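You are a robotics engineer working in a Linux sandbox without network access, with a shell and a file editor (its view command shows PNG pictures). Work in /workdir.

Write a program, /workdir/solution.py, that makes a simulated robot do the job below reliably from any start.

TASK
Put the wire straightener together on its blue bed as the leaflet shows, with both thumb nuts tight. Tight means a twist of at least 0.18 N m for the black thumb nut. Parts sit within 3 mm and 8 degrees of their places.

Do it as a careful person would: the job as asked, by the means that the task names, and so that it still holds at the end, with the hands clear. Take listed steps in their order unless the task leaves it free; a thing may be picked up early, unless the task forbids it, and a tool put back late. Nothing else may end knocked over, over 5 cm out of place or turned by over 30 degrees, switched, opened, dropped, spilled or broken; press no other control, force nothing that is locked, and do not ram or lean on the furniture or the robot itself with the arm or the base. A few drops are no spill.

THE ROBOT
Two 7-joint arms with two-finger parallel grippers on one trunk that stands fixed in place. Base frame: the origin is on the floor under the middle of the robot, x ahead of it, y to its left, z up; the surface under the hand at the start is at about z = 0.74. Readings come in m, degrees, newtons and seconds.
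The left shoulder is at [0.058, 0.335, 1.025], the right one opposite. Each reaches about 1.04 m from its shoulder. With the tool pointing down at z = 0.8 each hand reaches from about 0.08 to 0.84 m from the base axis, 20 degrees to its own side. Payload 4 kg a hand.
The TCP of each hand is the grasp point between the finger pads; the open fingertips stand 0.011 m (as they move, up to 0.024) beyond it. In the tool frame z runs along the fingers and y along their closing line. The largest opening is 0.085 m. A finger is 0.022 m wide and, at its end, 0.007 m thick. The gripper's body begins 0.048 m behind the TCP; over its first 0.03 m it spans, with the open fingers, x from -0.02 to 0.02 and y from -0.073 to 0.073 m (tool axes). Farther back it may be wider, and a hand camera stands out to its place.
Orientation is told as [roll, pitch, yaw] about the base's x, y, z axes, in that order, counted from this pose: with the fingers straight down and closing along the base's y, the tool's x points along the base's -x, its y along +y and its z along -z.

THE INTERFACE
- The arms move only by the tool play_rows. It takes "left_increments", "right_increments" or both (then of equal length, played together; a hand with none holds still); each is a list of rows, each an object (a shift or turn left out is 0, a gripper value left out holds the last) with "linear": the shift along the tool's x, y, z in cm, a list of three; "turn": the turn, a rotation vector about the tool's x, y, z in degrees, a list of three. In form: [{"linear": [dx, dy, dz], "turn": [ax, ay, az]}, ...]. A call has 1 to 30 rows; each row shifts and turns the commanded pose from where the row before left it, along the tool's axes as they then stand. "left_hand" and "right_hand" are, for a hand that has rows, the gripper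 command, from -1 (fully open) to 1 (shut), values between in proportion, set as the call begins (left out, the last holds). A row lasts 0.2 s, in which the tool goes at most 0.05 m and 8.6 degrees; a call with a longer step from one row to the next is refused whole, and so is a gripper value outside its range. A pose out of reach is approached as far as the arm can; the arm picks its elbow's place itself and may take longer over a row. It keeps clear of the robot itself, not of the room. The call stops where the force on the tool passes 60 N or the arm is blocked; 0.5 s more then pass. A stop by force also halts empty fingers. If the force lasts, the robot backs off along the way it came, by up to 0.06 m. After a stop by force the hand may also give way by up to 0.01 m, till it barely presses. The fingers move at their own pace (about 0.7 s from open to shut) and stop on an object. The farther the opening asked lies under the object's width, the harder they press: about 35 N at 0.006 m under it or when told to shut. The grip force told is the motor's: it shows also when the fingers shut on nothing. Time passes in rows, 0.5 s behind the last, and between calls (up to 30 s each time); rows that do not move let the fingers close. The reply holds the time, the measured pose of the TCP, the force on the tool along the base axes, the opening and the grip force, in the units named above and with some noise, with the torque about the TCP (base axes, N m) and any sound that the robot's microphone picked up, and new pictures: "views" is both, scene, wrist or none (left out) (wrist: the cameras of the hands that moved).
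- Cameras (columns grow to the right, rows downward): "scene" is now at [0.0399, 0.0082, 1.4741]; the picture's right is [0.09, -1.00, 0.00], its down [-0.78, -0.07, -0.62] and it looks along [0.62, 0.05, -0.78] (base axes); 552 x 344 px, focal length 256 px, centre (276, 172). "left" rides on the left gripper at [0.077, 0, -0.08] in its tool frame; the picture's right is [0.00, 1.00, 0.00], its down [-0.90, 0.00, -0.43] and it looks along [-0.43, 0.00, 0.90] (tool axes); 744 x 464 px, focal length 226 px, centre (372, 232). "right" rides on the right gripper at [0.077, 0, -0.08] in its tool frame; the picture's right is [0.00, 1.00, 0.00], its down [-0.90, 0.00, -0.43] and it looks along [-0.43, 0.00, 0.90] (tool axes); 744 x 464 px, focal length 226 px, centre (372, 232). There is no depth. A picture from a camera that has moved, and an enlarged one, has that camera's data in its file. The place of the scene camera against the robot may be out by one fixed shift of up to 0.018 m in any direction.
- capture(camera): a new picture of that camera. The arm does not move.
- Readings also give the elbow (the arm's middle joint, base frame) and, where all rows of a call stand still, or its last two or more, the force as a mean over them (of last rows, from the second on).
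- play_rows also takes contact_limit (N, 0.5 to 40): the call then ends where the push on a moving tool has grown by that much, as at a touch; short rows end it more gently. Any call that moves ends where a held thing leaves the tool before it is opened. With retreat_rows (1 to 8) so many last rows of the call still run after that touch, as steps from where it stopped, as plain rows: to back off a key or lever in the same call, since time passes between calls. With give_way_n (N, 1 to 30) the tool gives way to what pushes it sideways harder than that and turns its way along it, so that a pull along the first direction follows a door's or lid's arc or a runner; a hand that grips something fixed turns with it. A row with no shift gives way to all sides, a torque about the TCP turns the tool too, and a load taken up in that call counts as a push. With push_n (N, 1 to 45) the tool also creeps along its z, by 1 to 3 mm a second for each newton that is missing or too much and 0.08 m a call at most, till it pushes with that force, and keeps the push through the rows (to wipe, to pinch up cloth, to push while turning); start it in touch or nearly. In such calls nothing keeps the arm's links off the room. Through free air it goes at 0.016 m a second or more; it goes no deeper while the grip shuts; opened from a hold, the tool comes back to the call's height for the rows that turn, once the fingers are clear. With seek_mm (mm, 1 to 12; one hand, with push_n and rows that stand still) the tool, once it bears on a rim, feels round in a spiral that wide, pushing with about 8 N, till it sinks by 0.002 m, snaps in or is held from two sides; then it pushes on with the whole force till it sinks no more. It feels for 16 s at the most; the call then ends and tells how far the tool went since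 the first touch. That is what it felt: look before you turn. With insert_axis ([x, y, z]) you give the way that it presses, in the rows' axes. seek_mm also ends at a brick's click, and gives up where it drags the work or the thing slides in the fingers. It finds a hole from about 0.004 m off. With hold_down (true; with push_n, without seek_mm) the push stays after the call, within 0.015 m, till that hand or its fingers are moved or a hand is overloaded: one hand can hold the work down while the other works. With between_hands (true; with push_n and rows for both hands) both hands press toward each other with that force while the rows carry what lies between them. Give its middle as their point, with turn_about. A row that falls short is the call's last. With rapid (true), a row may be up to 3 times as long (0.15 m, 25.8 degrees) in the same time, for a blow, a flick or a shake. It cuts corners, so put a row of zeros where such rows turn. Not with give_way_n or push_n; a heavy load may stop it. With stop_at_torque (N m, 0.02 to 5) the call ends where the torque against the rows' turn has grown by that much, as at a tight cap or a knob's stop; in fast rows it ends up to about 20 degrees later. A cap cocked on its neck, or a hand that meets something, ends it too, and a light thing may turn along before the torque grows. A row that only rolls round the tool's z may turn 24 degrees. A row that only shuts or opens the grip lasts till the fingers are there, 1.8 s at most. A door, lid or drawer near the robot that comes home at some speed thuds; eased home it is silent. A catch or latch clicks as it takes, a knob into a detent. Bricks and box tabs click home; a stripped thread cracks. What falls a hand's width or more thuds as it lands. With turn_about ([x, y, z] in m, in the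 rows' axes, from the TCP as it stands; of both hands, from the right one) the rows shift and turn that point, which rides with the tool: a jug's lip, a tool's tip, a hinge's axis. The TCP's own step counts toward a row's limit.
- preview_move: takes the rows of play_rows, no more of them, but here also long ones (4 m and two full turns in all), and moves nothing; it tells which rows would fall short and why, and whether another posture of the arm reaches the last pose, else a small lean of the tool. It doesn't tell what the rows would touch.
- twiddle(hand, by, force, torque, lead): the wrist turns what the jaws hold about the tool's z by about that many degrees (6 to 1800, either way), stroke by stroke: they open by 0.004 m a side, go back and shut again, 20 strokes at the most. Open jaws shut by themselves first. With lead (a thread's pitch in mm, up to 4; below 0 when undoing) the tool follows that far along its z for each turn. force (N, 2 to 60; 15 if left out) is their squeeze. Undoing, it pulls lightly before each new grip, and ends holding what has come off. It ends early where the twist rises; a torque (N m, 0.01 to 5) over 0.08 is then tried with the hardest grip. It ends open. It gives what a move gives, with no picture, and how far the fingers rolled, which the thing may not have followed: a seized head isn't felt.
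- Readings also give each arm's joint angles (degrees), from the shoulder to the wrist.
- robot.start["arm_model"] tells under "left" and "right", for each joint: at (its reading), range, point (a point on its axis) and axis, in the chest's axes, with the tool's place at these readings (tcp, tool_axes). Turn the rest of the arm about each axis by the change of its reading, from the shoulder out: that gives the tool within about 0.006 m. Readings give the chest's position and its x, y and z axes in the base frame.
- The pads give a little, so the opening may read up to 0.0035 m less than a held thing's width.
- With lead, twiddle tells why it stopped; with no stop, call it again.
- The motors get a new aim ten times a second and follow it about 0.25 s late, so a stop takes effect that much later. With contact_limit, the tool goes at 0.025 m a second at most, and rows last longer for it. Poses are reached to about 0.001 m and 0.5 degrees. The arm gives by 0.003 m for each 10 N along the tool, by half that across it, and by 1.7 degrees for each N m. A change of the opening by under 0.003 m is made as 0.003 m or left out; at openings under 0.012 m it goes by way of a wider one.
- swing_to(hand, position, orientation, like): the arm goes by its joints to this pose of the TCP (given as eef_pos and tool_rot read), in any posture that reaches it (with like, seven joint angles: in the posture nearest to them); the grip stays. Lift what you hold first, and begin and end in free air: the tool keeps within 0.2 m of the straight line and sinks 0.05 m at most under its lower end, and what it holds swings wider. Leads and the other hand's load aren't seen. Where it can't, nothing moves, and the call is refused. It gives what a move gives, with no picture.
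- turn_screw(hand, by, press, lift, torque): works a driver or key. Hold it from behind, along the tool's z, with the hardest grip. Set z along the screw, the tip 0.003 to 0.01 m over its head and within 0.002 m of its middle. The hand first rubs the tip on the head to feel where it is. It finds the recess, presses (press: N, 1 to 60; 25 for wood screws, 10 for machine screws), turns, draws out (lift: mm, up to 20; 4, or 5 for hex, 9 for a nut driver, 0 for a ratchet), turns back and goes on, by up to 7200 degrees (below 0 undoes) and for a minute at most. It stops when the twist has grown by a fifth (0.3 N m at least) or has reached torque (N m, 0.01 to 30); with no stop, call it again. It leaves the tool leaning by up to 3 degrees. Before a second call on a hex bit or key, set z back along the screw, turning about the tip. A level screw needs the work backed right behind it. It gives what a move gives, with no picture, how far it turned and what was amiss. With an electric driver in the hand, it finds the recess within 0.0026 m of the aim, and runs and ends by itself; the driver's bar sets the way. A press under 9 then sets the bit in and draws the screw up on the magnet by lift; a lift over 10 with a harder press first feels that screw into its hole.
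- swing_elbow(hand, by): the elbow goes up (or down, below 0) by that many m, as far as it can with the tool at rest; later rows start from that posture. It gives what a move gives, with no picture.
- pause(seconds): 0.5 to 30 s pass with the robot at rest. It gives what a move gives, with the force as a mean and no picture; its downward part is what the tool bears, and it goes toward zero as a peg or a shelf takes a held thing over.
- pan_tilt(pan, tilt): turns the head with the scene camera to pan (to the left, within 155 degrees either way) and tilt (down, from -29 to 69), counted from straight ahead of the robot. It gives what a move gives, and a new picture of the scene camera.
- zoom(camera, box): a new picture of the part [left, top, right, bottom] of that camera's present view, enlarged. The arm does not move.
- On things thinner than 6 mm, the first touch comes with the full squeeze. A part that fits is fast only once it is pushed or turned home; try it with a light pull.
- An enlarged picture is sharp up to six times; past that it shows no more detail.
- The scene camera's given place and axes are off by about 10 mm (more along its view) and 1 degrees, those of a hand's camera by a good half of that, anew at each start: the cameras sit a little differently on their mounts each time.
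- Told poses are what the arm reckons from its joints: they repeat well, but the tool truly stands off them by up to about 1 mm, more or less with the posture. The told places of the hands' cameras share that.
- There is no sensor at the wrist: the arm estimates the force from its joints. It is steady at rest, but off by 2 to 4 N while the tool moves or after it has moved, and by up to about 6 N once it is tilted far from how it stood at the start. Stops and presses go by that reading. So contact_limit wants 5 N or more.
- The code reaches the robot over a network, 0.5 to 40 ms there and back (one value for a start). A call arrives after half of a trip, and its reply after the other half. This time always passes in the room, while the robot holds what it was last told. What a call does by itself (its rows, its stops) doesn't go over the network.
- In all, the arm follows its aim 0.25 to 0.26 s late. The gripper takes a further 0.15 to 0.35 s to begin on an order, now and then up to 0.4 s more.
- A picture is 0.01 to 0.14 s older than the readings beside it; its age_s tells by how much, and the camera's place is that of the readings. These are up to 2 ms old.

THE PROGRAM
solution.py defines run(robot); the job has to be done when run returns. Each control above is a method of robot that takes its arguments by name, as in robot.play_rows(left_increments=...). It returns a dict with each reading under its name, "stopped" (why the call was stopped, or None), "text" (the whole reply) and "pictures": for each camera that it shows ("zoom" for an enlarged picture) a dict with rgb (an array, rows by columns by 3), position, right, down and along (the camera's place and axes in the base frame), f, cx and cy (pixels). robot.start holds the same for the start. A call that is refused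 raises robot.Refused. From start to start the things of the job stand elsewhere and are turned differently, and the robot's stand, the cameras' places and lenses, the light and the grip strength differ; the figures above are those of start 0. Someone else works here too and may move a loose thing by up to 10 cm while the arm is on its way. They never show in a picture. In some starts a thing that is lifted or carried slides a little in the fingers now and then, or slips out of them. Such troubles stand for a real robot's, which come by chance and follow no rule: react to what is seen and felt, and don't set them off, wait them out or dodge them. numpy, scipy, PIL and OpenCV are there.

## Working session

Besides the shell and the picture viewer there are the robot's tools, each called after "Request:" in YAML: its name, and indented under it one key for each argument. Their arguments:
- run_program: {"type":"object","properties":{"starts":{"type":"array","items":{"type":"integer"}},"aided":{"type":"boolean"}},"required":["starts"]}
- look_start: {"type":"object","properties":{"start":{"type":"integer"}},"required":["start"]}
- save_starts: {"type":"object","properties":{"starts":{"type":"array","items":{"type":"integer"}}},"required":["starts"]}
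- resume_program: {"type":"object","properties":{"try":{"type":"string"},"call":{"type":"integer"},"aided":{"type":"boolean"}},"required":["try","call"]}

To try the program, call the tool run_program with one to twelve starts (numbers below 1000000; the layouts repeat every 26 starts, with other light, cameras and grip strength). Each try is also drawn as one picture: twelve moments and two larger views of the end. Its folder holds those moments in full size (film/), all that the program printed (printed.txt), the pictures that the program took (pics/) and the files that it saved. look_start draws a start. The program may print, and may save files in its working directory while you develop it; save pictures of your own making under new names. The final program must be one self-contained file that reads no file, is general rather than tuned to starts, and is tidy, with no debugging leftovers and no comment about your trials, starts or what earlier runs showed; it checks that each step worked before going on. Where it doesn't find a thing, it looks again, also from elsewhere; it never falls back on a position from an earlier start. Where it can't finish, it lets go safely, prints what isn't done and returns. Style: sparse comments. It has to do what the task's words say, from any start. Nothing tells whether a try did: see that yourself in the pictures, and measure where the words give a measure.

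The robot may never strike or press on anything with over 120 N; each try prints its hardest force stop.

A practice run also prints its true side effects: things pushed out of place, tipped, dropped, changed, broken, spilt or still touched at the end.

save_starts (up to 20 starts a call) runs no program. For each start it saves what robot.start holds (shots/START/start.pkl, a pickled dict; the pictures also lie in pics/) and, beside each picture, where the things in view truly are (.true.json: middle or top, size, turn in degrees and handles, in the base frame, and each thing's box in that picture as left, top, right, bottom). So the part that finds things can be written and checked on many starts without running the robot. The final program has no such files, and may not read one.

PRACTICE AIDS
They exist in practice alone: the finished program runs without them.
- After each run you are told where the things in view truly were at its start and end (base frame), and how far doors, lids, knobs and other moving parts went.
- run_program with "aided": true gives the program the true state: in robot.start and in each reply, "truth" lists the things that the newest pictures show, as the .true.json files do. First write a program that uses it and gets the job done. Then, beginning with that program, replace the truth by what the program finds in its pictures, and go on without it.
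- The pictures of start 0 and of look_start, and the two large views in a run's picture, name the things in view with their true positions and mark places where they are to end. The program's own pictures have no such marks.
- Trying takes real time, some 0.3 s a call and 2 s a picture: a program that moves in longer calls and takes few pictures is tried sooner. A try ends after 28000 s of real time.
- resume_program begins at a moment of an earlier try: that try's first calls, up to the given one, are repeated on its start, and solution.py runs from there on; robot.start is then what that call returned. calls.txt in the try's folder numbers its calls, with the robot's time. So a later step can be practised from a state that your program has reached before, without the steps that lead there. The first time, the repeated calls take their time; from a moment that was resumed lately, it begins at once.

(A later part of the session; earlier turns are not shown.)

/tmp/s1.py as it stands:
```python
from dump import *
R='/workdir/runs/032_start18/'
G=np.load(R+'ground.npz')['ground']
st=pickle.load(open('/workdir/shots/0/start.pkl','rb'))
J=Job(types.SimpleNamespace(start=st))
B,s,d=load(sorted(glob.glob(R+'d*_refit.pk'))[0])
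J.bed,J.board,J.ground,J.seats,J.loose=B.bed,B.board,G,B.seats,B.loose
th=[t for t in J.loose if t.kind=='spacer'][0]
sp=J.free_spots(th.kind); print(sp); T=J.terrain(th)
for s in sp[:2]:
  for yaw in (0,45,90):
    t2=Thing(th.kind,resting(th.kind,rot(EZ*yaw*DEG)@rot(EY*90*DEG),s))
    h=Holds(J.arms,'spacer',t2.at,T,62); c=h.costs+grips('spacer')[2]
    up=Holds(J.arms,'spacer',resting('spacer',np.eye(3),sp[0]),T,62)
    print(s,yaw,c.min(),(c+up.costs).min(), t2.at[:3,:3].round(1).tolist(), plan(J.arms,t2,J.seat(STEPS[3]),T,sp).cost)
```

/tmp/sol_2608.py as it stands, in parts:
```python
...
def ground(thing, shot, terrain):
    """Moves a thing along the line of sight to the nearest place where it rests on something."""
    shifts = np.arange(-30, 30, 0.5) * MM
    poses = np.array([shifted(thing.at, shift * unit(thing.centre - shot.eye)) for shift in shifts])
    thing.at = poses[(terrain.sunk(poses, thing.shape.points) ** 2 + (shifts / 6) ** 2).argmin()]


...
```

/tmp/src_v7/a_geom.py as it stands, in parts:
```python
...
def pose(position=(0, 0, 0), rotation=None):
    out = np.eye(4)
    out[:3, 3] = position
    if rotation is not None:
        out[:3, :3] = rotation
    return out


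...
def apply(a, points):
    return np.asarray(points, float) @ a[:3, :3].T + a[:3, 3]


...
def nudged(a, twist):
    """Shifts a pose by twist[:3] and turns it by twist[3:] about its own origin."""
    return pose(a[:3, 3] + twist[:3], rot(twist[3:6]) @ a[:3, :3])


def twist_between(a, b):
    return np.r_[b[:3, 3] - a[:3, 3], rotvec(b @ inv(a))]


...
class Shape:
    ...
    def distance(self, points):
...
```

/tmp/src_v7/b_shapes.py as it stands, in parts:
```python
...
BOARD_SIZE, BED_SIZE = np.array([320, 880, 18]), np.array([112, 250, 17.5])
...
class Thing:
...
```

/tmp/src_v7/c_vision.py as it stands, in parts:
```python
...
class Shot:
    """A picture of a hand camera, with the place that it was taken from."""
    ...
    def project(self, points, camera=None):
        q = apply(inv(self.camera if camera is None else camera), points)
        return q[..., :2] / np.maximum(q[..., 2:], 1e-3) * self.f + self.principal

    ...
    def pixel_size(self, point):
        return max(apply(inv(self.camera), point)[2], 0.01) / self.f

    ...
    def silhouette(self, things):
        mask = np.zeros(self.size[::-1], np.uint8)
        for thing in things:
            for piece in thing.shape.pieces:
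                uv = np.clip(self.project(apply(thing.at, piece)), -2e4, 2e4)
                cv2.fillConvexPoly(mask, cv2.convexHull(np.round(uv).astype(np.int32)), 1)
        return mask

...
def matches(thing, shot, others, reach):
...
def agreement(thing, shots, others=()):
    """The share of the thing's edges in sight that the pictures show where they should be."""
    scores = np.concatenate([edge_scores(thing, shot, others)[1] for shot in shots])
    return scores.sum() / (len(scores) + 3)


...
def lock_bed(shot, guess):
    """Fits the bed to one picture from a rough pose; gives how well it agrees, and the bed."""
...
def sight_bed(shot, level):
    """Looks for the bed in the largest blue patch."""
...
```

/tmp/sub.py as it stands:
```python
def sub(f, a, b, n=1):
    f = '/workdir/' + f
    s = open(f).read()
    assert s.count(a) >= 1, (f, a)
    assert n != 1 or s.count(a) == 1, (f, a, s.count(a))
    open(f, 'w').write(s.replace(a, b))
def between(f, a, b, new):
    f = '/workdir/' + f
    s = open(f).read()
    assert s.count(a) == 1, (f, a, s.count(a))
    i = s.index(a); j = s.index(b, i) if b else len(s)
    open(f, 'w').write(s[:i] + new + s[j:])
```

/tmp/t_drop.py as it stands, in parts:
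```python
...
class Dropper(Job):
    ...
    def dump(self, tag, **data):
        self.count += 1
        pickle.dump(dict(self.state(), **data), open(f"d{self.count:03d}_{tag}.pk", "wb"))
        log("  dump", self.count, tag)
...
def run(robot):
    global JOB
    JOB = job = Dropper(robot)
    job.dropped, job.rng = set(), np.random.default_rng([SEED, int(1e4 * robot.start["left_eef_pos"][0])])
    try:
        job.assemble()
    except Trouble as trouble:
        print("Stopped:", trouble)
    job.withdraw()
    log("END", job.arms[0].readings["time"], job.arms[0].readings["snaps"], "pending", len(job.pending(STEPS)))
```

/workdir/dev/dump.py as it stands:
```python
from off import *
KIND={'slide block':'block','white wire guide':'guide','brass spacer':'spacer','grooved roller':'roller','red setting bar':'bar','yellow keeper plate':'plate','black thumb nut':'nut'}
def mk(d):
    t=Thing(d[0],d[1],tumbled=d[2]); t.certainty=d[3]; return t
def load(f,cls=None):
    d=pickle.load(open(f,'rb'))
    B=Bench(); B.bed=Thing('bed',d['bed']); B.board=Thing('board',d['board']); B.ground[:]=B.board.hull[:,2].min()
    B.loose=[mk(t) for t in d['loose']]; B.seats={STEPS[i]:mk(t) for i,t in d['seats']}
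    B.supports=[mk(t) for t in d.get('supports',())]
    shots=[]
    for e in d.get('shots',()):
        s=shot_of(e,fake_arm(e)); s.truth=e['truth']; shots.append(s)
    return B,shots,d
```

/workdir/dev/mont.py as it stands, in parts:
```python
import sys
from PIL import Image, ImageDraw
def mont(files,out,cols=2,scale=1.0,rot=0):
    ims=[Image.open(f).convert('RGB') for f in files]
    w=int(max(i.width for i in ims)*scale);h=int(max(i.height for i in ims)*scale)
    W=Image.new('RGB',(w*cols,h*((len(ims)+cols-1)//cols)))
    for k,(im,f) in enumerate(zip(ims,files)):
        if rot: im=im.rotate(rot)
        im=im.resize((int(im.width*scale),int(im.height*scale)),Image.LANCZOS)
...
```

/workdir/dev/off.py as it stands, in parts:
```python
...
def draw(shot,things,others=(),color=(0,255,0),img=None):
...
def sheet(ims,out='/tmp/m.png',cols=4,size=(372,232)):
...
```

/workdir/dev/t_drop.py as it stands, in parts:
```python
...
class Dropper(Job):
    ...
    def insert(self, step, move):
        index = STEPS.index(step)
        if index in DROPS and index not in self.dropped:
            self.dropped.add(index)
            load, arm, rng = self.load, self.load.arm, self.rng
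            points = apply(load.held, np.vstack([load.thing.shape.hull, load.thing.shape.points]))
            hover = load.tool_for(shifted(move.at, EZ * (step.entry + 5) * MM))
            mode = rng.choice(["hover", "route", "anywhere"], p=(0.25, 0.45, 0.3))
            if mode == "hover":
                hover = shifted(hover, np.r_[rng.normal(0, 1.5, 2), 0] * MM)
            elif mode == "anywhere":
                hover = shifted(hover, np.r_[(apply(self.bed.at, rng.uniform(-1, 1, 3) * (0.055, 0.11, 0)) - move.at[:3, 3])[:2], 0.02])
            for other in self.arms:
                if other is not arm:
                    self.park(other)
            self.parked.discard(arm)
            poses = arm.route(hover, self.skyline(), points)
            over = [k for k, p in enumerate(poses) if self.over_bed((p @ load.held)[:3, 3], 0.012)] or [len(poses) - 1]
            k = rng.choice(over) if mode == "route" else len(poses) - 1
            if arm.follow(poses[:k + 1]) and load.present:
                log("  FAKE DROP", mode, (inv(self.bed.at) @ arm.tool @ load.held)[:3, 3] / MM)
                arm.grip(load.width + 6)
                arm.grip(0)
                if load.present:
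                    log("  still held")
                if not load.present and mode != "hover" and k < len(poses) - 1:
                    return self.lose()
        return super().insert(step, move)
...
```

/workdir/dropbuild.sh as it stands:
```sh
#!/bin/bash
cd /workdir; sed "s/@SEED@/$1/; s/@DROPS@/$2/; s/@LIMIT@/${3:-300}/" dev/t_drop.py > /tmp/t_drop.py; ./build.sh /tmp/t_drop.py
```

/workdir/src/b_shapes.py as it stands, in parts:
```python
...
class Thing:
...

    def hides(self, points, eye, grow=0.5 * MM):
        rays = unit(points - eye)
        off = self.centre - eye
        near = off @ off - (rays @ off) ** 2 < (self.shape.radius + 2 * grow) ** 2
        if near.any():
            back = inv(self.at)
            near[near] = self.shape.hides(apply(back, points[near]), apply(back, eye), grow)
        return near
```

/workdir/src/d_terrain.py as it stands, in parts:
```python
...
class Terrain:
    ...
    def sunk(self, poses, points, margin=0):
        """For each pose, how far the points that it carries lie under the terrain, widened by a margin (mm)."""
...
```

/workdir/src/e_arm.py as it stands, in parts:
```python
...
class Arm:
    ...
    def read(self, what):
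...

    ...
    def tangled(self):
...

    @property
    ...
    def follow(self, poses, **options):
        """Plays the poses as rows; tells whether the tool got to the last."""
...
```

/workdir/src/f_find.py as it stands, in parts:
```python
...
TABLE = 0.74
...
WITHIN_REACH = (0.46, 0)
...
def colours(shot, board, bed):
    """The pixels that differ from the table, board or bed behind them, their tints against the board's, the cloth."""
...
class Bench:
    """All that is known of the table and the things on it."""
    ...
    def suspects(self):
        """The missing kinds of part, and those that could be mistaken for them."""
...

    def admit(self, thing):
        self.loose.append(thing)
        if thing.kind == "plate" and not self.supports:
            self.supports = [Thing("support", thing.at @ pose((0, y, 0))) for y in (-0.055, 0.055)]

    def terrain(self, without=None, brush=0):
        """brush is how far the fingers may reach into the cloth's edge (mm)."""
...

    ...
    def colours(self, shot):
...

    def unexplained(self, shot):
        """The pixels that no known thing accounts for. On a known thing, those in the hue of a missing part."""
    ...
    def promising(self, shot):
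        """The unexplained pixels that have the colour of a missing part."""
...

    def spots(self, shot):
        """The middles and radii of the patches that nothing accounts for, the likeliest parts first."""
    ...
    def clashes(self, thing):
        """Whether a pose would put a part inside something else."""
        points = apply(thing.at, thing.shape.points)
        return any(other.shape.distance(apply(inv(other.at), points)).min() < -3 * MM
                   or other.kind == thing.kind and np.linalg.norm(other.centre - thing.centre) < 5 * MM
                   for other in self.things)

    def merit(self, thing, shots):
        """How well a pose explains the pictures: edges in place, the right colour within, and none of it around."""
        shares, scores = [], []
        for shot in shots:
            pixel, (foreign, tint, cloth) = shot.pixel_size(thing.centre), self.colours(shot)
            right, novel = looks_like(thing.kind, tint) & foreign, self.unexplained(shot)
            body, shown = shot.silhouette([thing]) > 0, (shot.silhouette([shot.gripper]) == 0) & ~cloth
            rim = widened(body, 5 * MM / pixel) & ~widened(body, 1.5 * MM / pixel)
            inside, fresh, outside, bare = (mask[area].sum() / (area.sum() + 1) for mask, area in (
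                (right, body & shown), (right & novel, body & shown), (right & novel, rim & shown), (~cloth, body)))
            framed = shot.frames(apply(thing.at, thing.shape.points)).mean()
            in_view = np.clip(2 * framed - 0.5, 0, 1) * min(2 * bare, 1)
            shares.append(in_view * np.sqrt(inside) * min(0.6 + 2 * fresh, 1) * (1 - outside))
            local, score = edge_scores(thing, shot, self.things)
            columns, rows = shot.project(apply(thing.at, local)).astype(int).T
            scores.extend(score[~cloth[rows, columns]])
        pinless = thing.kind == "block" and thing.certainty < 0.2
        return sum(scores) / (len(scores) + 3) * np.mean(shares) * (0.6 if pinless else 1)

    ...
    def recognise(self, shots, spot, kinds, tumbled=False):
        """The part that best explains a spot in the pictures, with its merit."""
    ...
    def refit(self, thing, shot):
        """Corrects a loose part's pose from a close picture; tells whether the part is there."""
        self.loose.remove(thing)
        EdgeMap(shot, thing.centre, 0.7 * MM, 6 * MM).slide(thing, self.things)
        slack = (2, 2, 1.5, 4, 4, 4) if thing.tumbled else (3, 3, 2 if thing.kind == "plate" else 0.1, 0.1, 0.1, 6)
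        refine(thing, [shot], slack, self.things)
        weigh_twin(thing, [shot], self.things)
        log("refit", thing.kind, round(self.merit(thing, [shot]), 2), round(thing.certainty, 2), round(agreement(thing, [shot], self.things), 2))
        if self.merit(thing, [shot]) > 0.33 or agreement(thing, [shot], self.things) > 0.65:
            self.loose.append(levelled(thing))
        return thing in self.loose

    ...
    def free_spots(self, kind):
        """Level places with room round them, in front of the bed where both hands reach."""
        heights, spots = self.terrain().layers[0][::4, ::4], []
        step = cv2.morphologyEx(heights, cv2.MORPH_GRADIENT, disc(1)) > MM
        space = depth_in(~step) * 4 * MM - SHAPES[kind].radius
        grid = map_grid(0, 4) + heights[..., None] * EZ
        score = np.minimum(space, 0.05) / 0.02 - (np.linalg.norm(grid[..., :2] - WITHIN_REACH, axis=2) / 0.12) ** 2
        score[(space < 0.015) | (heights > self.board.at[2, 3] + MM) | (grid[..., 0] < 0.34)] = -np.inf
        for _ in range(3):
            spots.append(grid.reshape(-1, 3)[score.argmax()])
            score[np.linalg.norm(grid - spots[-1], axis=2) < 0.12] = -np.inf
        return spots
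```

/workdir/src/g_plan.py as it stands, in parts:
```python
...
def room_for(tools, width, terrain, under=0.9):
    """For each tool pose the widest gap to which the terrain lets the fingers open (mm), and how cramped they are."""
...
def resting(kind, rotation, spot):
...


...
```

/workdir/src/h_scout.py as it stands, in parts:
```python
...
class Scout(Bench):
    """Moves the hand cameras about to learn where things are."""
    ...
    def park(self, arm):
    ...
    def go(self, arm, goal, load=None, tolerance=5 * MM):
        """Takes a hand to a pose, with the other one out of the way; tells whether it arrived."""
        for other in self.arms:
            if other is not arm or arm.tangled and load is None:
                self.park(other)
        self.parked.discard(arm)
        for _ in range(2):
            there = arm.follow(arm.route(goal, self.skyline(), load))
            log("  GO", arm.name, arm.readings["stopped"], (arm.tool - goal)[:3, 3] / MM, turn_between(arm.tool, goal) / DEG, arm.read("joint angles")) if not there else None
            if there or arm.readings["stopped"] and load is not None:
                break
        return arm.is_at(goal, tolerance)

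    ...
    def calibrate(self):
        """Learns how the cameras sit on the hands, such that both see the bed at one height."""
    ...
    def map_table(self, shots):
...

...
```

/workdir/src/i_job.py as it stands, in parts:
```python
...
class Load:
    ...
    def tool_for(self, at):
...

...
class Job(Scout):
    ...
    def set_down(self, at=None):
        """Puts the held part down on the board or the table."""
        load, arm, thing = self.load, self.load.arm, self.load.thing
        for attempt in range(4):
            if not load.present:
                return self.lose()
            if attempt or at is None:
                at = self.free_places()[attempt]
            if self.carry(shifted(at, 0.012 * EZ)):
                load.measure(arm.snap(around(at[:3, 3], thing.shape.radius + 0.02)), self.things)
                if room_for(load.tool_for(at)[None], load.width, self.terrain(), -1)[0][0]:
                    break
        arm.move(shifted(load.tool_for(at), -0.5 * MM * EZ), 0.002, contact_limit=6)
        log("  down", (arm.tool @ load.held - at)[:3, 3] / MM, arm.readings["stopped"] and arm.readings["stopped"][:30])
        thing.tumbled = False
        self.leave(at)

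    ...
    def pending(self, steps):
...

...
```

```bash
cd /workdir; python3 - <<'EOF'
exec(open('/tmp/sub.py').read())
between('src/f_find.py','''        score = np.minimum(space, 0.05) / 0.02 -''',None,'''        remote = (np.linalg.norm(grid[..., :2] - WITHIN_REACH, axis=2) / 0.12) ** 2
        remote[(space < 0.015) | (heights > self.board.at[2, 3] + MM) | (grid[..., 0] < 0.34)] = np.inf
        for ample in (0.05, 0.14):
            score = np.minimum(space, ample) / 0.02 - remote
            for _ in range(3):
                spots.append(grid.reshape(-1, 3)[score.argmax()])
                score[np.linalg.norm(grid - spots[-1], axis=2) < 0.12] = -np.inf
        return spots
''')
sub('src/f_find.py','''            self.supports = [Thing("support", thing.at @ pose((0, y, 0))) for y in (-0.055, 0.055)]
''','''            self.supports = [Thing("support", thing.at @ pose((0, y, 0))) for y in (-0.055, 0.055)]
            self.loose = [part for part in self.loose if not any(part.pierces(other) for other in self.supports)]
''')
between('src/f_find.py','''        points = apply(thing.at, thing.shape.points)
        return any(other.shape.distance''','''
    def merit(''','''        return any(thing.pierces(other) for other in self.things)
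''')
sub('src/b_shapes.py','''    def hides(self, points, eye, grow=0.5 * MM):
''','''    def pierces(self, other):
        same = other.kind == self.kind and np.linalg.norm(other.centre - self.centre) < 5 * MM
        return same or other.shape.distance(apply(inv(other.at) @ self.at, self.shape.points)).min() < -3 * MM

    def hides(self, points, eye, grow=0.5 * MM):
''')
sub('src/i_job.py','''                if room_for(load.tool_for(at)[None], load.width, self.terrain(), -1)[0][0]:
                    break
''','''                if room_for(load.tool_for(at)[None], load.width, self.terrain(), -1)[0][0]:
                    break
        else:
            at = arm.tool @ load.held
            at[2, 3] += self.terrain().sunk(at[None], thing.shape.points)[0]
''')
sub('src/e_arm.py','''        """Whether the elbow has strayed, the wrist has flipped, or the arm is wound up about one of its links."""
        joints = np.array(self.read("joint angles"))
        return abs(self.swivel - self.usual_swivel) > 50 * DEG or joints[5] < 0 or np.abs(joints[:5:2]).max() > 125
''','''        """Whether the elbow has strayed, the shoulder or wrist has flipped, or a link is wound near its limit."""
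        joints = np.array(self.read("joint angles"))
        flipped, wound = joints[1] < -25 or joints[5] < 0, np.abs(joints[:5:2]).max() > 125
        return abs(self.swivel - self.usual_swivel) > 50 * DEG or flipped or wound
''')
between('src/h_scout.py','''            if other is not arm or arm.tangled and load is None:''','''            there = arm.follow(''','''            if other is not arm:
                self.park(other)
        for _ in range(2):
            if arm.tangled and load is None:
                self.park(arm)
            self.parked.discard(arm)
''')
EOF
sed -n '/def go/,/return arm.is_at/p' src/h_scout.py; sed -n '/def clashes/,/def merit/p' src/f_find.py; /tmp/py /tmp/s1.py
cat > dev/replay.py <<'EOF'
"""calibration and shots from the pictures of any run"""
from dump import *
import json
class Replay:
    def __init__(s,run):
        s.run=run; s.files=sorted(glob.glob(run+'/pics/*.png'))[3:]
        br=pickle.load(open(sorted(glob.glob('/workdir/runs/033_start18/d*_spots.pk'))[0],'rb'))['shots'][0]['bracket']
        s.arms={h:types.SimpleNamespace(name=h,mount=np.eye(4),bracket=br,opening=85) for h in HANDS}
        cache='/tmp/replay_'+os.path.basename(run)+'.pk'
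        s.B=B=Bench()
        if not os.path.exists(cache):
            nums=[int(os.path.basename(f)[:3]) for f in s.files]
            level=TABLE+(BOARD_SIZE[2]+BED_SIZE[2])*MM
            bed=sight_bed(s.shot(nums[0],'right'),level)[1].at; k=1; rounds={}; beds=[]
            for h in ('right','left'):
                rounds[h]=[]
                while len(rounds[h])<6:
                    sh=s.shot(nums[k],h); k+=1
                    score,b=lock_bed(sh,bed)
                    if score>.45: rounds[h].append((sh,matches(b,sh,(),.4*MM)))
                bed=calibrate(s.arms[h],rounds[h],bed); beds.append(bed)
            bed=nudged(beds[0],twist_between(*beds)/2)
            for h in HANDS: calibrate(s.arms[h],rounds[h],bed,.01)
            wides=[s.shot(int(os.path.basename(f)[:3])) for f in s.files[k:] if 'zoom' not in f][:3]
            B.bed=Thing('bed',bed); Scout.map_table(B,wides[:1]); Scout.map_table(B,wides)
            pickle.dump((bed,B.board.at,B.ground,{h:a.mount for h,a in s.arms.items()}),open(cache,'wb'))
        bed,board,B.ground,m=pickle.load(open(cache,'rb'))
        B.bed,B.board=Thing('bed',bed),Thing('board',board)
        for h in HANDS: s.arms[h].mount=m[h]
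    def shot(s,n,hand=None,opening=85):
        f=glob.glob(f'{s.run}/pics/{n:03d}_*.png')[0]; j=json.load(open(f[:-3]+'json'))
        arm=s.arms[hand or f[:-4].split('_')[-1]]; arm.opening=opening
        return Shot(dict(j,rgb=cv2.imread(f)[...,::-1].copy(),**{k:np.array(j[k]) for k in ('right','down','along','position')}),arm)
EOF
cd runs/034_start21/pics; ls *.png | tr '\n' ' '
```

```text
    def go(self, arm, goal, load=None, tolerance=5 * MM):
        """Takes a hand to a pose, with the other one out of the way; tells whether it arrived."""
        for other in self.arms:
            if other is not arm:
                self.park(other)
        for _ in range(2):
            if arm.tangled and load is None:
                self.park(arm)
            self.parked.discard(arm)
            there = arm.follow(arm.route(goal, self.skyline(), load))
            log("  GO", arm.name, arm.readings["stopped"], (arm.tool - goal)[:3, 3] / MM, turn_between(arm.tool, goal) / DEG, arm.read("joint angles")) if not there else None
            if there or arm.readings["stopped"] and load is not None:
                break
        return arm.is_at(goal, tolerance)
    def clashes(self, thing):
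        """Whether a pose would put a part inside something else."""
        return any(thing.pierces(other) for other in self.things)

    def merit(self, thing, shots):
[array([0.432     , 0.        , 0.73933142]), array([ 0.432     , -0.12      ,  0.73933142]), array([0.432     , 0.12      , 0.73933142]), array([0.344     , 0.        , 0.73933142]), array([ 0.344     , -0.12      ,  0.73933142]), array([0.344     , 0.12      , 0.73933142])]
[0.432      0.         0.73933142] 0 0.13200067250762287 inf [[0.0, 0.0, 1.0], [0.0, 1.0, 0.0], [-1.0, 0.0, 0.0]] 13.712362437933056
[0.432      0.         0.73933142] 45 0.13200067250762287 inf [[0.0, -0.7, 0.7], [0.0, 0.7, 0.7], [-1.0, 0.0, 0.0]] 13.712362437933056
[0.432      0.         0.73933142] 90 0.13200067250762287 inf [[0.0, -1.0, 0.0], [0.0, 0.0, 1.0], [-1.0, 0.0, 0.0]] 13.712362437933056
[ 0.432      -0.12        0.73933142] 0 0.13200067250762287 inf [[0.0, 0.0, 1.0], [0.0, 1.0, 0.0], [-1.0, 0.0, 0.0]] 13.712362437933056
[ 0.432      -0.12        0.73933142] 45 0.13200067250762287 inf [[0.0, -0.7, 0.7], [0.0, 0.7, 0.7], [-1.0, 0.0, 0.0]] 13.712362437933056
[ 0.432      -0.12        0.73933142] 90 0.13200067250762287 inf [[0.0, -1.0, 0.0], [0.0, 0.0, 1.0], [-1.0, 0.0, 0.0]] 13.712362437933056
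000_left.png 000_right.png 000_scene.png 004_right.png 007_zoom.png 010_zoom.png 013_zoom.png 016_zoom.png 020_zoom.png 023_zoom.png 027_zoom.png 030_zoom.png 034_zoom.png 037_zoom.png 041_zoom.png 044_zoom.png 047_left.png 048_zoom.png 049_zoom.png 051_zoom.png 052_zoom.png 054_zoom.png 055_zoom.png 056_zoom.png 059_left.png 060_zoom.png 061_zoom.png 063_zoom.png 064_zoom.png 065_zoom.png 070_right.png 071_zoom.png 072_zoom.png 073_zoom.png 076_zoom.png 080_zoom.png 083_zoom.png 086_zoom.png 089_zoom.png 092_zoom.png 096_zoom.png 102_zoom.png 108_zoom.png 112_zoom.png 118_zoom.png 124_zoom.png 129_zoom.png 135_zoom.png 143_zoom.png 147_zoom.png 154_zoom.png 160_zoom.png 164_zoom.png 170_zoom.png 177_zoom.png 180_zoom.png 186_zoom.png 193_zoom.png 199_zoom.png 206_zoom.png 211_zoom.png 215_zoom.png 222_zoom.png 227_zoom.png 230_zoom.png 237_zoom.png 242_zoom.png 245_zoom.png 251_zoom.png 256_zoom.png 260_left.png 263_zoom.png 
```

```bash
cd /workdir/runs/034_start21/pics; python3 /workdir/dev/mont.py /tmp/m.png 4 0.5 0 059_left.png 060_zoom.png 061_zoom.png 063_zoom.png 064_zoom.png 065_zoom.png 076_zoom.png 080_zoom.png 083_zoom.png 086_zoom.png 089_zoom.png 092_zoom.png 251_zoom.png 256_zoom.png 260_left.png 263_zoom.png; sed -n '60,75p' ../calls.txt | tr '\n' ';'
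```

```text
60 251.9 s zoom;61 260.1 s play_rows;62 263.4 s play_rows;63 263.4 s zoom;64 268.8 s play_rows;65 268.8 s zoom;66 302.7 s play_rows;67 302.7 s zoom;68 335.2 s play_rows;69 336.5 s play_rows;70 336.5 s zoom;71 338.1 s play_rows;72 339.7 s play_rows;73 341.5 s play_rows;74 342.6 s play_rows;75 346.8 s play_rows;
```

View /tmp/m.png

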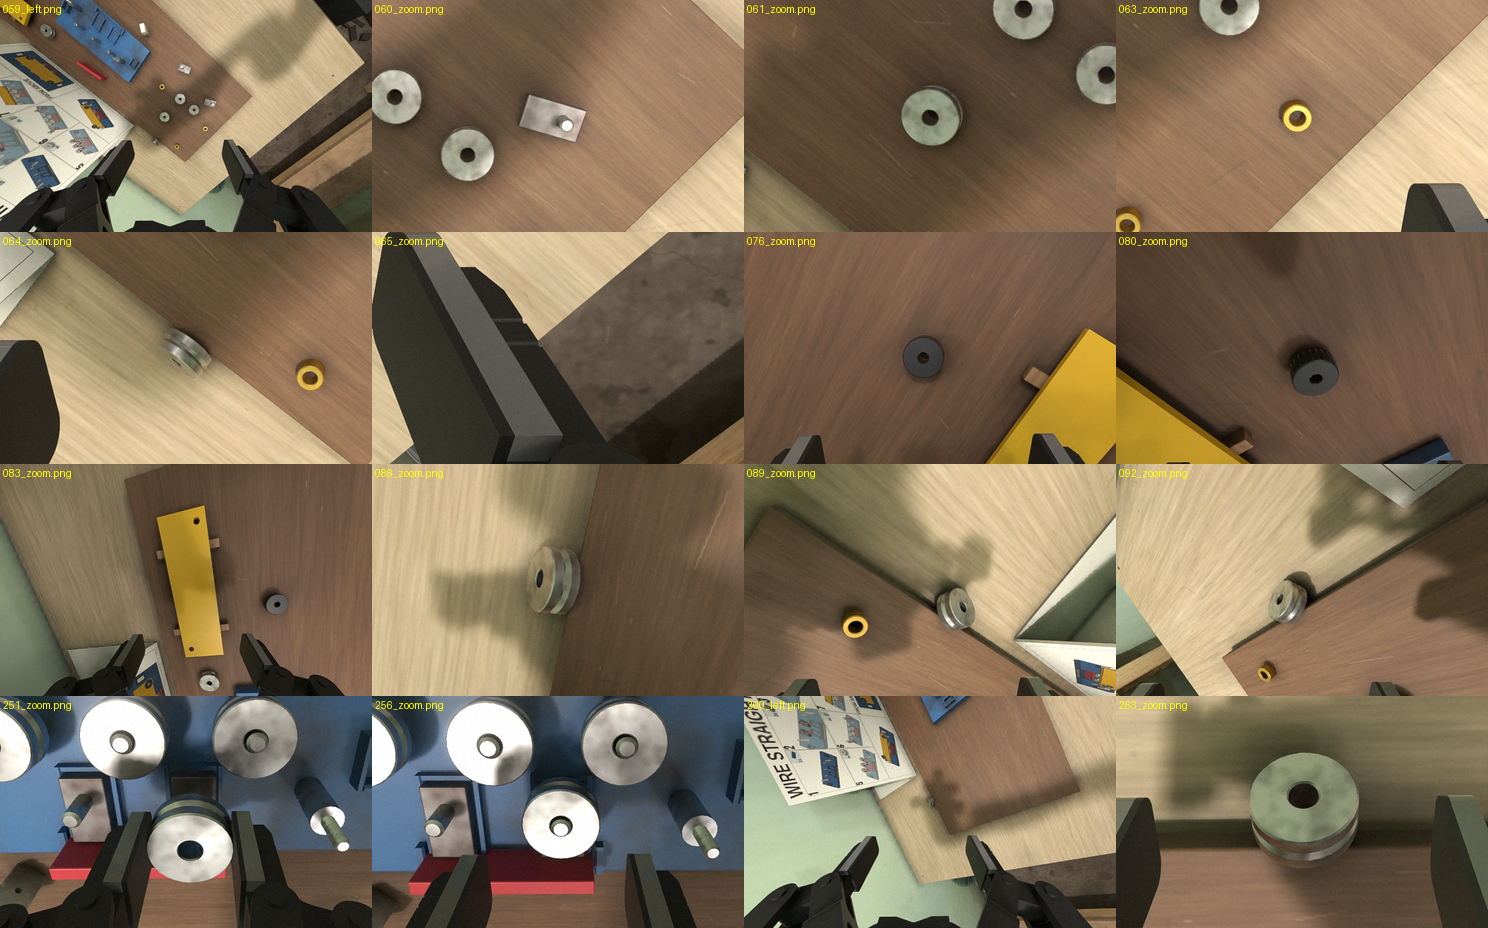

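```bash
cd /workdir; cat > /tmp/t1.py <<'EOF'
from replay import *
R=Replay('/workdir/runs/034_start23'); B=R.B
print(B.bed.at[:3,3],B.board.at[:3,3])
for s in STEPS[:6]: B.seats[s]=Thing(s.kind,B.bed.at@pose(np.array(s.place)*MM))
for k,p in (('guide',(.554,-.003,.758)),('guide',(.545,-.132,.758)),('plate',(.75,-.23,.77)),('nut',(.689,-.266,.758)),('nut',(.603,-.273,.758)),('roller',(.747,.444,.758)),('roller',(.752,.388,.758)),('roller',(.645,.437,.758)),('roller',(.854,.343,.74))): B.loose.append(Thing(k,pose(p)))
p=np.array([.471,.03,.756]); ims=[]
S={n:R.shot(n,'left') for n in (513,518,524,525,527,533,538)}
truth=Thing('roller',resting('roller',rot(EY*90*DEG),p*(1,1,0)+EZ*B.ground.min()))
for n,s in S.items():
    un=B.unexplained(s); pr=B.promising(s); tint=B.colours(s)[1]
    uv=s.project(p).astype(int); r=int(.03/s.pixel_size(p)); c=lambda im: im[max(uv[1]-r,0):uv[1]+r,max(uv[0]-r,0):uv[0]+r]
    body=s.silhouette([truth])>0
    print(n,[(np.round(q/MM),round(r/MM)) for q,r in B.spots(s)][:3],un[body].mean().round(2),pr[body].mean().round(2),round(agreement(truth,[s]),2),round(B.merit(truth,[s]),2))
    if n!=513: ims+= [c(draw(s,[truth])),c(np.dstack([un*0,un,pr]).astype(np.uint8)*255)]
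    if n in(525,527,533,538):
        m,t=B.recognise([s],p,B.suspects()); print('   ',m,t and (t.kind,t.centre,t.at[:3,2]))
for ns in ((527,533),(527,533,538)):
  for tb in (False,True):
    m,t=B.recognise([S[n] for n in ns],p,B.suspects(),tb); print(ns,tb,m,t and (t.kind,t.centre,t.at[:3,2],agreement(t,[S[n] for n in ns])))
sheet(ims,cols=4,size=(300,300))
EOF
/tmp/py /tmp/t1.py
```

```text
[0.65485197 0.06014442 0.77487593] [0.65469976 0.05919847 0.75737491]
513 [(array([459.,  27., 747.]), 12), (array([421., -55., 747.]), 30), (array([395.,  56., 747.]), 30)] 0.6 0.6 0.43 0.22
518 [(array([460.,  26., 747.]), 12), (array([485.,  31., 747.]), 9), (array([410., -62., 747.]), 33)] 0.56 0.53 0.41 0.25
524 [(array([473.,  30., 747.]), 19)] 0.76 0.65 0.67 0.43
525 [(array([461.,  29., 747.]), 11), (array([483.,  32., 747.]), 11)] 0.52 0.43 0.46 0.28
    0.41767719780067664 ('roller', array([0.47086872, 0.02902337, 0.75537551]), array([-0.99999829,  0.00154743, -0.00101243]))
527 [(array([462.,  28., 747.]), 11)] 0.46 0.46 0.41 0.28
    0.42768531487213746 ('roller', array([0.47066706, 0.02901267, 0.75531475]), array([-9.99984699e-01,  5.51055380e-03, -4.86050543e-04]))
533 [(array([462.,  29., 747.]), 11)] 0.45 0.45 0.39 0.25
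    0.41490935356038267 ('roller', array([0.47057319, 0.02924571, 0.75539534]), array([-9.99991969e-01,  3.95534987e-03, -6.45966647e-04]))
538 [(array([468.,  33., 747.]), 11)] 0.6 0.6 0.43 0.29
    0.36384977531112034 ('roller', array([0.47063442, 0.02896436, 0.75542093]), array([-9.99996555e-01, -2.45916824e-03, -9.17536441e-04]))
(527, 533) False 0.41460766039920965 ('roller', array([0.47064874, 0.02913065, 0.75545871]), array([-9.99990144e-01,  4.38603000e-03, -6.89248747e-04]), np.float64(0.611773978620386))
(527, 533) True 0.41517731106224776 ('roller', array([0.47048749, 0.02913669, 0.75498623]), array([ 0.99998714, -0.0041095 ,  0.0029724 ]), np.float64(0.6108092624091025))
(527, 533, 538) False 0.4012543580330338 ('roller', array([0.47064439, 0.02913626, 0.75547663]), array([-9.99998741e-01,  1.30023475e-03, -9.09771413e-04]), np.float64(0.5913338106465602))
(527, 533, 538) True 0.4032623305558994 ('roller', array([0.47064197, 0.02911882, 0.75541844]), array([ 0.99999104, -0.00201058,  0.00372459]), np.float64(0.5908005359823768))
```

View /tmp/m.png

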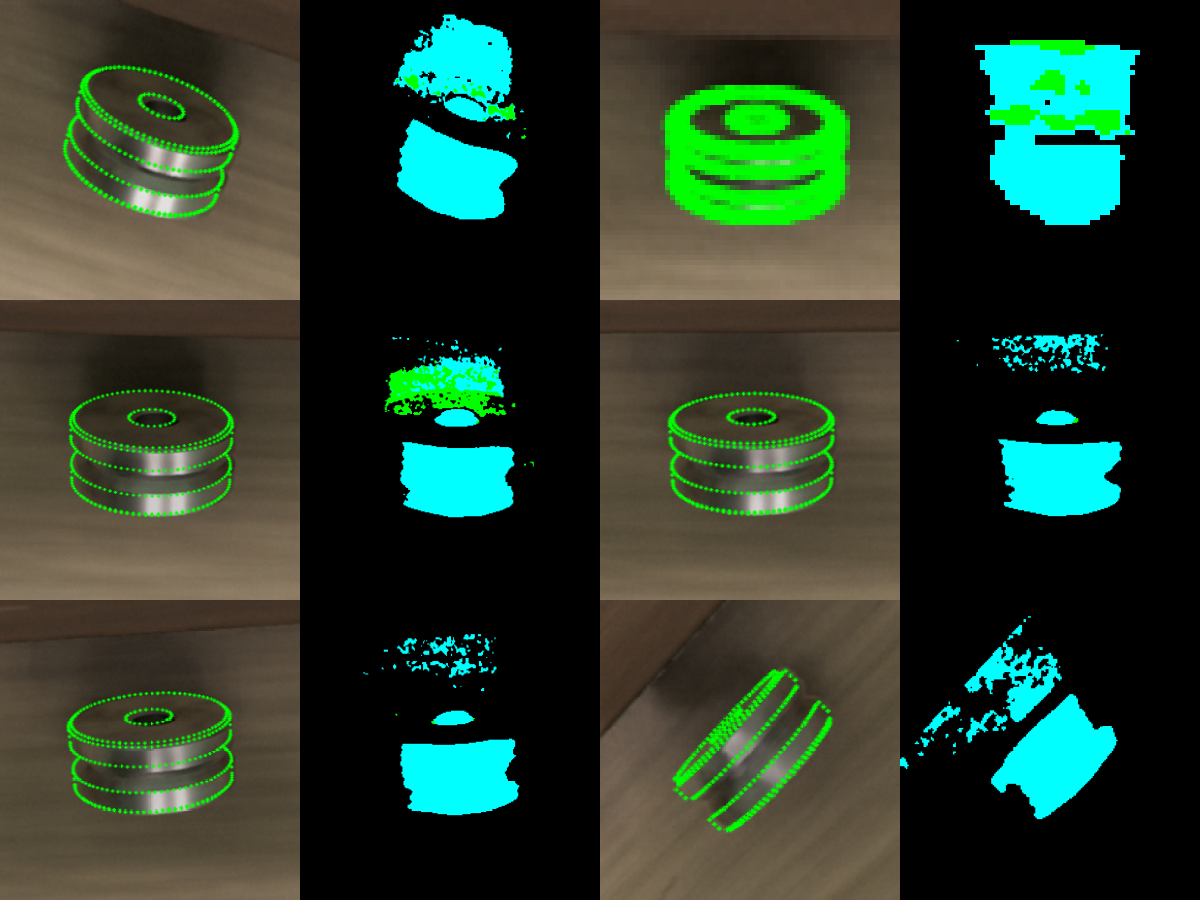

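```bash
cd /workdir; python3 - <<'EOF'
exec(open('/tmp/sub.py').read())
sub('src/f_find.py','if self.merit(thing, [shot]) > 0.33 or','if self.merit(thing, [shot]) > 0.28 or')
sub('dev/t_drop.py','''"pending", len(job.pending(STEPS)))''','''"pending", len(job.pending(STEPS)), "rss", __import__("resource").getrusage(0).ru_maxrss // 1024, "cpu", __import__("time").process_time())''')
EOF
cp -r src /tmp/src_v8; ./dropbuild.sh 1 "()" 400
```

```text
(no output)
```

Request:
run_program:
  starts: [23,47,44,34,36,37]

```text
start 23: the simulator could not run this start; take another

start 47: the simulator could not run this start; take another

start 44: the program ran to its end; ended at 2083 s after 538 calls; force stops 0; side effects: none; picture: runs/036_start44/film.png
truly, at the start (base frame, m): slide block middle [0.577, 0.199, 0.771], turned 16.0 degrees; white wire guide middle [0.552, -0.183, 0.773], turned 176.0 degrees; slide block middle [0.575, 0.341, 0.771], turned 19.0 degrees; white wire guide middle [0.566, -0.057, 0.773], turned -146.0 degrees; brass spacer middle [0.784, 0.156, 0.763], turned -61.0 degrees; brass spacer middle [0.621, 0.177, 0.763], turned 119.0 degrees; brass spacer middle [0.657, 0.375, 0.763], turned -116.0 degrees; grooved roller middle [0.748, 0.045, 0.765], turned -83.0 degrees; grooved roller middle [0.74, 0.419, 0.765], turned 62.0 degrees; grooved roller middle [0.706, 0.289, 0.765], turned -131.0 degrees; grooved roller middle [0.647, 0.271, 0.765], turned -115.0 degrees; grooved roller middle [0.626, 0.22, 0.765], turned 85.0 degrees; red setting bar middle [0.765, -0.155, 0.771], turned -175.0 degrees; yellow keeper plate middle [0.75, -0.28, 0.773], turned -90.0 degrees; black thumb nut middle [0.675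, -0.272, 0.766], turned -71.0 degrees; black thumb nut middle [0.638, -0.482, 0.748], turned 70.0 degrees
truly, at the end (base frame, m): slide block middle [0.632, -0.014, 0.788], turned -90.0 degrees; white wire guide middle [0.655, -0.1, 0.79], turned 90.0 degrees; slide block middle [0.632, 0.036, 0.788], turned -90.0 degrees; white wire guide middle [0.655, 0.12, 0.79], turned -88.0 degrees; brass spacer middle [0.672, 0.061, 0.78], turned -112.0 degrees; grooved roller middle [0.639, 0.036, 0.792], turned -116.0 degrees; grooved roller middle [0.639, -0.014, 0.792], turned -153.0 degrees; red setting bar middle [0.61, 0.01, 0.788], turned -90.0 degrees; yellow keeper plate middle [0.656, 0.01, 0.804], turned -90.0 degrees; black thumb nut middle [0.638, -0.071, 0.815], turned -169.0 degrees; black thumb nut middle [0.672, 0.091, 0.815], turned 15.0 degrees; green cloth middle [0.643, -0.612, 0.759], its own corners [[0.741, -0.692, 0.741], [0.651, -0.553, 0.744], [0.681, -0.523, 0.758], [0.511, -0.714, 0.741]], 31% lying open

start 34: the simulator could not run this start; take another

start 36: the program ran to its end; ended at 1583 s after 483 calls; force stops 0; side effects: none; picture: runs/036_start36/film.png
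truly, at the start (base frame, m): slide block middle [0.613, 0.014, 0.771], turned -108.0 degrees; white wire guide middle [0.52, 0.019, 0.746], turned 152.0 degrees; slide block middle [0.629, 0.325, 0.771], turned -90.0 degrees; white wire guide middle [0.554, -0.024, 0.773], turned -45.0 degrees; brass spacer middle [0.685, 0.217, 0.763], turned -131.0 degrees; brass spacer middle [0.787, 0.287, 0.763], turned 7.0 degrees; brass spacer middle [0.835, 0.452, 0.763], turned 129.0 degrees; grooved roller middle [0.844, 0.102, 0.765], turned 47.0 degrees; grooved roller middle [0.743, 0.301, 0.765], turned 84.0 degrees; grooved roller middle [0.746, 0.354, 0.765], turned 165.0 degrees; grooved roller middle [0.665, 0.381, 0.765], turned 163.0 degrees; grooved roller middle [0.666, 0.432, 0.765], turned 95.0 degrees; red setting bar middle [0.723, -0.12, 0.771], turned 81.0 degrees; yellow keeper plate middle [0.8, -0.23, 0.773], turned -90.0 degrees; black thumb nut middle [0.696, -0.426, 0.748], turned 141.0 degrees; black thumb nut middle [0.697, -0.258, 0.766], turned 25.0 degrees
truly, at the end (base frame, m): slide block middle [0.682, 0.035, 0.788], turned -90.0 degrees; white wire guide middle [0.705, 0.17, 0.79], turned -90.0 degrees; slide block middle [0.682, 0.086, 0.788], turned -90.0 degrees; white wire guide middle [0.705, -0.05, 0.79], turned -88.0 degrees; brass spacer middle [0.722, 0.01, 0.78], turned -41.0 degrees; brass spacer middle [0.722, 0.11, 0.78], turned 55.0 degrees; grooved roller middle [0.689, 0.035, 0.792], turned 128.0 degrees; grooved roller middle [0.722, 0.06, 0.792], turned 0.0 degrees; grooved roller middle [0.689, 0.086, 0.792], turned -90.0 degrees; grooved roller middle [0.722, 0.11, 0.792], turned 48.0 degrees; red setting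 bar middle [0.659, 0.06, 0.788], turned 90.0 degrees; yellow keeper plate middle [0.704, 0.059, 0.804], turned -90.0 degrees; black thumb nut middle [0.722, 0.141, 0.815], turned 100.0 degrees; black thumb nut middle [0.688, -0.021, 0.815], turned 111.0 degrees; green cloth middle [0.693, -0.562, 0.759], its own corners [[0.791, -0.642, 0.741], [0.701, -0.503, 0.744], [0.734, -0.473, 0.758], [0.561, -0.664, 0.741]], 31% lying open

start 37: the program ran to its end; ended at 1620 s after 443 calls; force stops 0; side effects: none; picture: runs/036_start37/film.png
truly, at the start (base frame, m): slide block middle [0.483, 0.061, 0.764], turned -67.0 degrees; white wire guide middle [0.594, -0.13, 0.773], turned 70.0 degrees; slide block middle [0.577, 0.452, 0.771], turned 160.0 degrees; white wire guide middle [0.524, -0.091, 0.773], turned -108.0 degrees; brass spacer middle [0.716, 0.323, 0.763], turned 82.0 degrees; brass spacer middle [0.662, 0.476, 0.763], turned -25.0 degrees; brass spacer middle [0.758, 0.49, 0.763], turned 120.0 degrees; grooved roller middle [0.643, 0.27, 0.765], turned -134.0 degrees; grooved roller middle [0.731, 0.444, 0.765], turned 96.0 degrees; grooved roller middle [0.701, 0.531, 0.765], turned -141.0 degrees; grooved roller middle [0.826, 0.474, 0.757], turned -93.0 degrees; grooved roller middle [0.803, 0.378, 0.765], turned -179.0 degrees; red setting bar middle [0.757, 0.16, 0.771], turned -84.0 degrees; yellow keeper plate middle [0.75, -0.18, 0.773], turned -90.0 degrees; black thumb nut middle [0.661, -0.154, 0.766], turned -162.0 degrees; black thumb nut middle [0.601, -0.253, 0.766], turned -6.0 degrees
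truly, at the end (base frame, m): white wire guide middle [0.655, 0.0, 0.79], turned 90.0 degrees; slide block middle [0.632, 0.135, 0.788], turned -90.0 degrees; white wire guide middle [0.655, 0.22, 0.79], turned -90.0 degrees; grooved roller middle [0.672, 0.06, 0.792], turned -108.0 degrees; grooved roller middle [0.672, 0.11, 0.792], turned -57.0 degrees; grooved roller middle [0.672, 0.16, 0.792], turned 53.0 degrees; grooved roller middle [0.639, 0.136, 0.792], turned -108.0 degrees; grooved roller middle [0.637, 0.085, 0.792], turned -164.0 degrees; red setting bar middle [0.609, 0.11, 0.788], turned -90.0 degrees; yellow keeper plate middle [0.656, 0.109, 0.804], turned -90.0 degrees; black thumb nut middle [0.672, 0.191, 0.815], turned 75.0 degrees; black thumb nut middle [0.638, 0.029, 0.815], turned -129.0 degrees; green cloth middle [0.642, -0.512, 0.759], its own corners [[0.74, -0.593, 0.741], [0.651, -0.453, 0.744], [0.685, -0.421, 0.758], [0.51, -0.614, 0.741]], 31% lying open
```

Request:
resume_program:
  try: "034_start23"
  call: 2

```text
start 23: the program ran to its end; ended at 155 s after 59 calls; force stops 0; side effects: none; picture: runs/037_start23/film.png
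truly, at the start (base frame, m): slide block middle [0.572, 0.201, 0.771], turned 11.0 degrees; white wire guide middle [0.554, -0.003, 0.773], turned 129.0 degrees; slide block middle [0.58, 0.308, 0.771], turned -87.0 degrees; white wire guide middle [0.545, -0.132, 0.773], turned 141.0 degrees; brass spacer middle [0.676, 0.214, 0.763], turned -74.0 degrees; brass spacer middle [0.69, 0.294, 0.763], turned 62.0 degrees; brass spacer middle [0.626, 0.299, 0.763], turned 141.0 degrees; grooved roller middle [0.736, 0.22, 0.765], turned -106.0 degrees; grooved roller middle [0.747, 0.444, 0.765], turned 30.0 degrees; grooved roller middle [0.752, 0.388, 0.765], turned 125.0 degrees; grooved roller middle [0.645, 0.437, 0.765], turned 158.0 degrees; grooved roller middle [0.854, 0.343, 0.747], turned -75.0 degrees; red setting bar middle [0.736, 0.066, 0.771], turned 98.0 degrees; yellow keeper plate middle [0.75, -0.23, 0.773], turned -90.0 degrees; black thumb nut middle [0.689, -0.266, 0.766], turned -53.0 degrees; black thumb nut middle [0.603, -0.273, 0.766], turned -22.0 degrees
truly, at the end (base frame, m): slide block middle [0.572, 0.201, 0.771], turned 11.0 degrees; white wire guide middle [0.554, -0.003, 0.773], turned 129.0 degrees; slide block middle [0.58, 0.308, 0.771], turned -87.0 degrees; white wire guide middle [0.545, -0.132, 0.773], turned 141.0 degrees; brass spacer middle [0.676, 0.214, 0.763], turned -74.0 degrees; brass spacer middle [0.69, 0.294, 0.763], turned 62.0 degrees; brass spacer middle [0.626, 0.299, 0.763], turned 141.0 degrees; grooved roller middle [0.736, 0.22, 0.765], turned -106.0 degrees; grooved roller middle [0.747, 0.444, 0.765], turned 30.0 degrees; grooved roller middle [0.752, 0.388, 0.765], turned 125.0 degrees; grooved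 roller middle [0.645, 0.437, 0.765], turned 158.0 degrees; grooved roller middle [0.854, 0.343, 0.747], turned -75.0 degrees; red setting bar middle [0.736, 0.066, 0.771], turned 98.0 degrees; yellow keeper plate middle [0.75, -0.23, 0.773], turned -90.0 degrees; black thumb nut middle [0.689, -0.266, 0.766], turned -53.0 degrees; black thumb nut middle [0.603, -0.273, 0.766], turned -22.0 degrees
begin 92 92 True 0
8 plain captures 96 93 True 0
job 114 106 True 0
8 snaps 119 112 True 0
bed 190 166 True 0
circle 204 179 True 6
calibrate 204 181 True 6
map 204 195 True 1
scan 274 225 True 6
map 289 289 True 7
scan 289 289 True 6
collected 289 289 True 6
```

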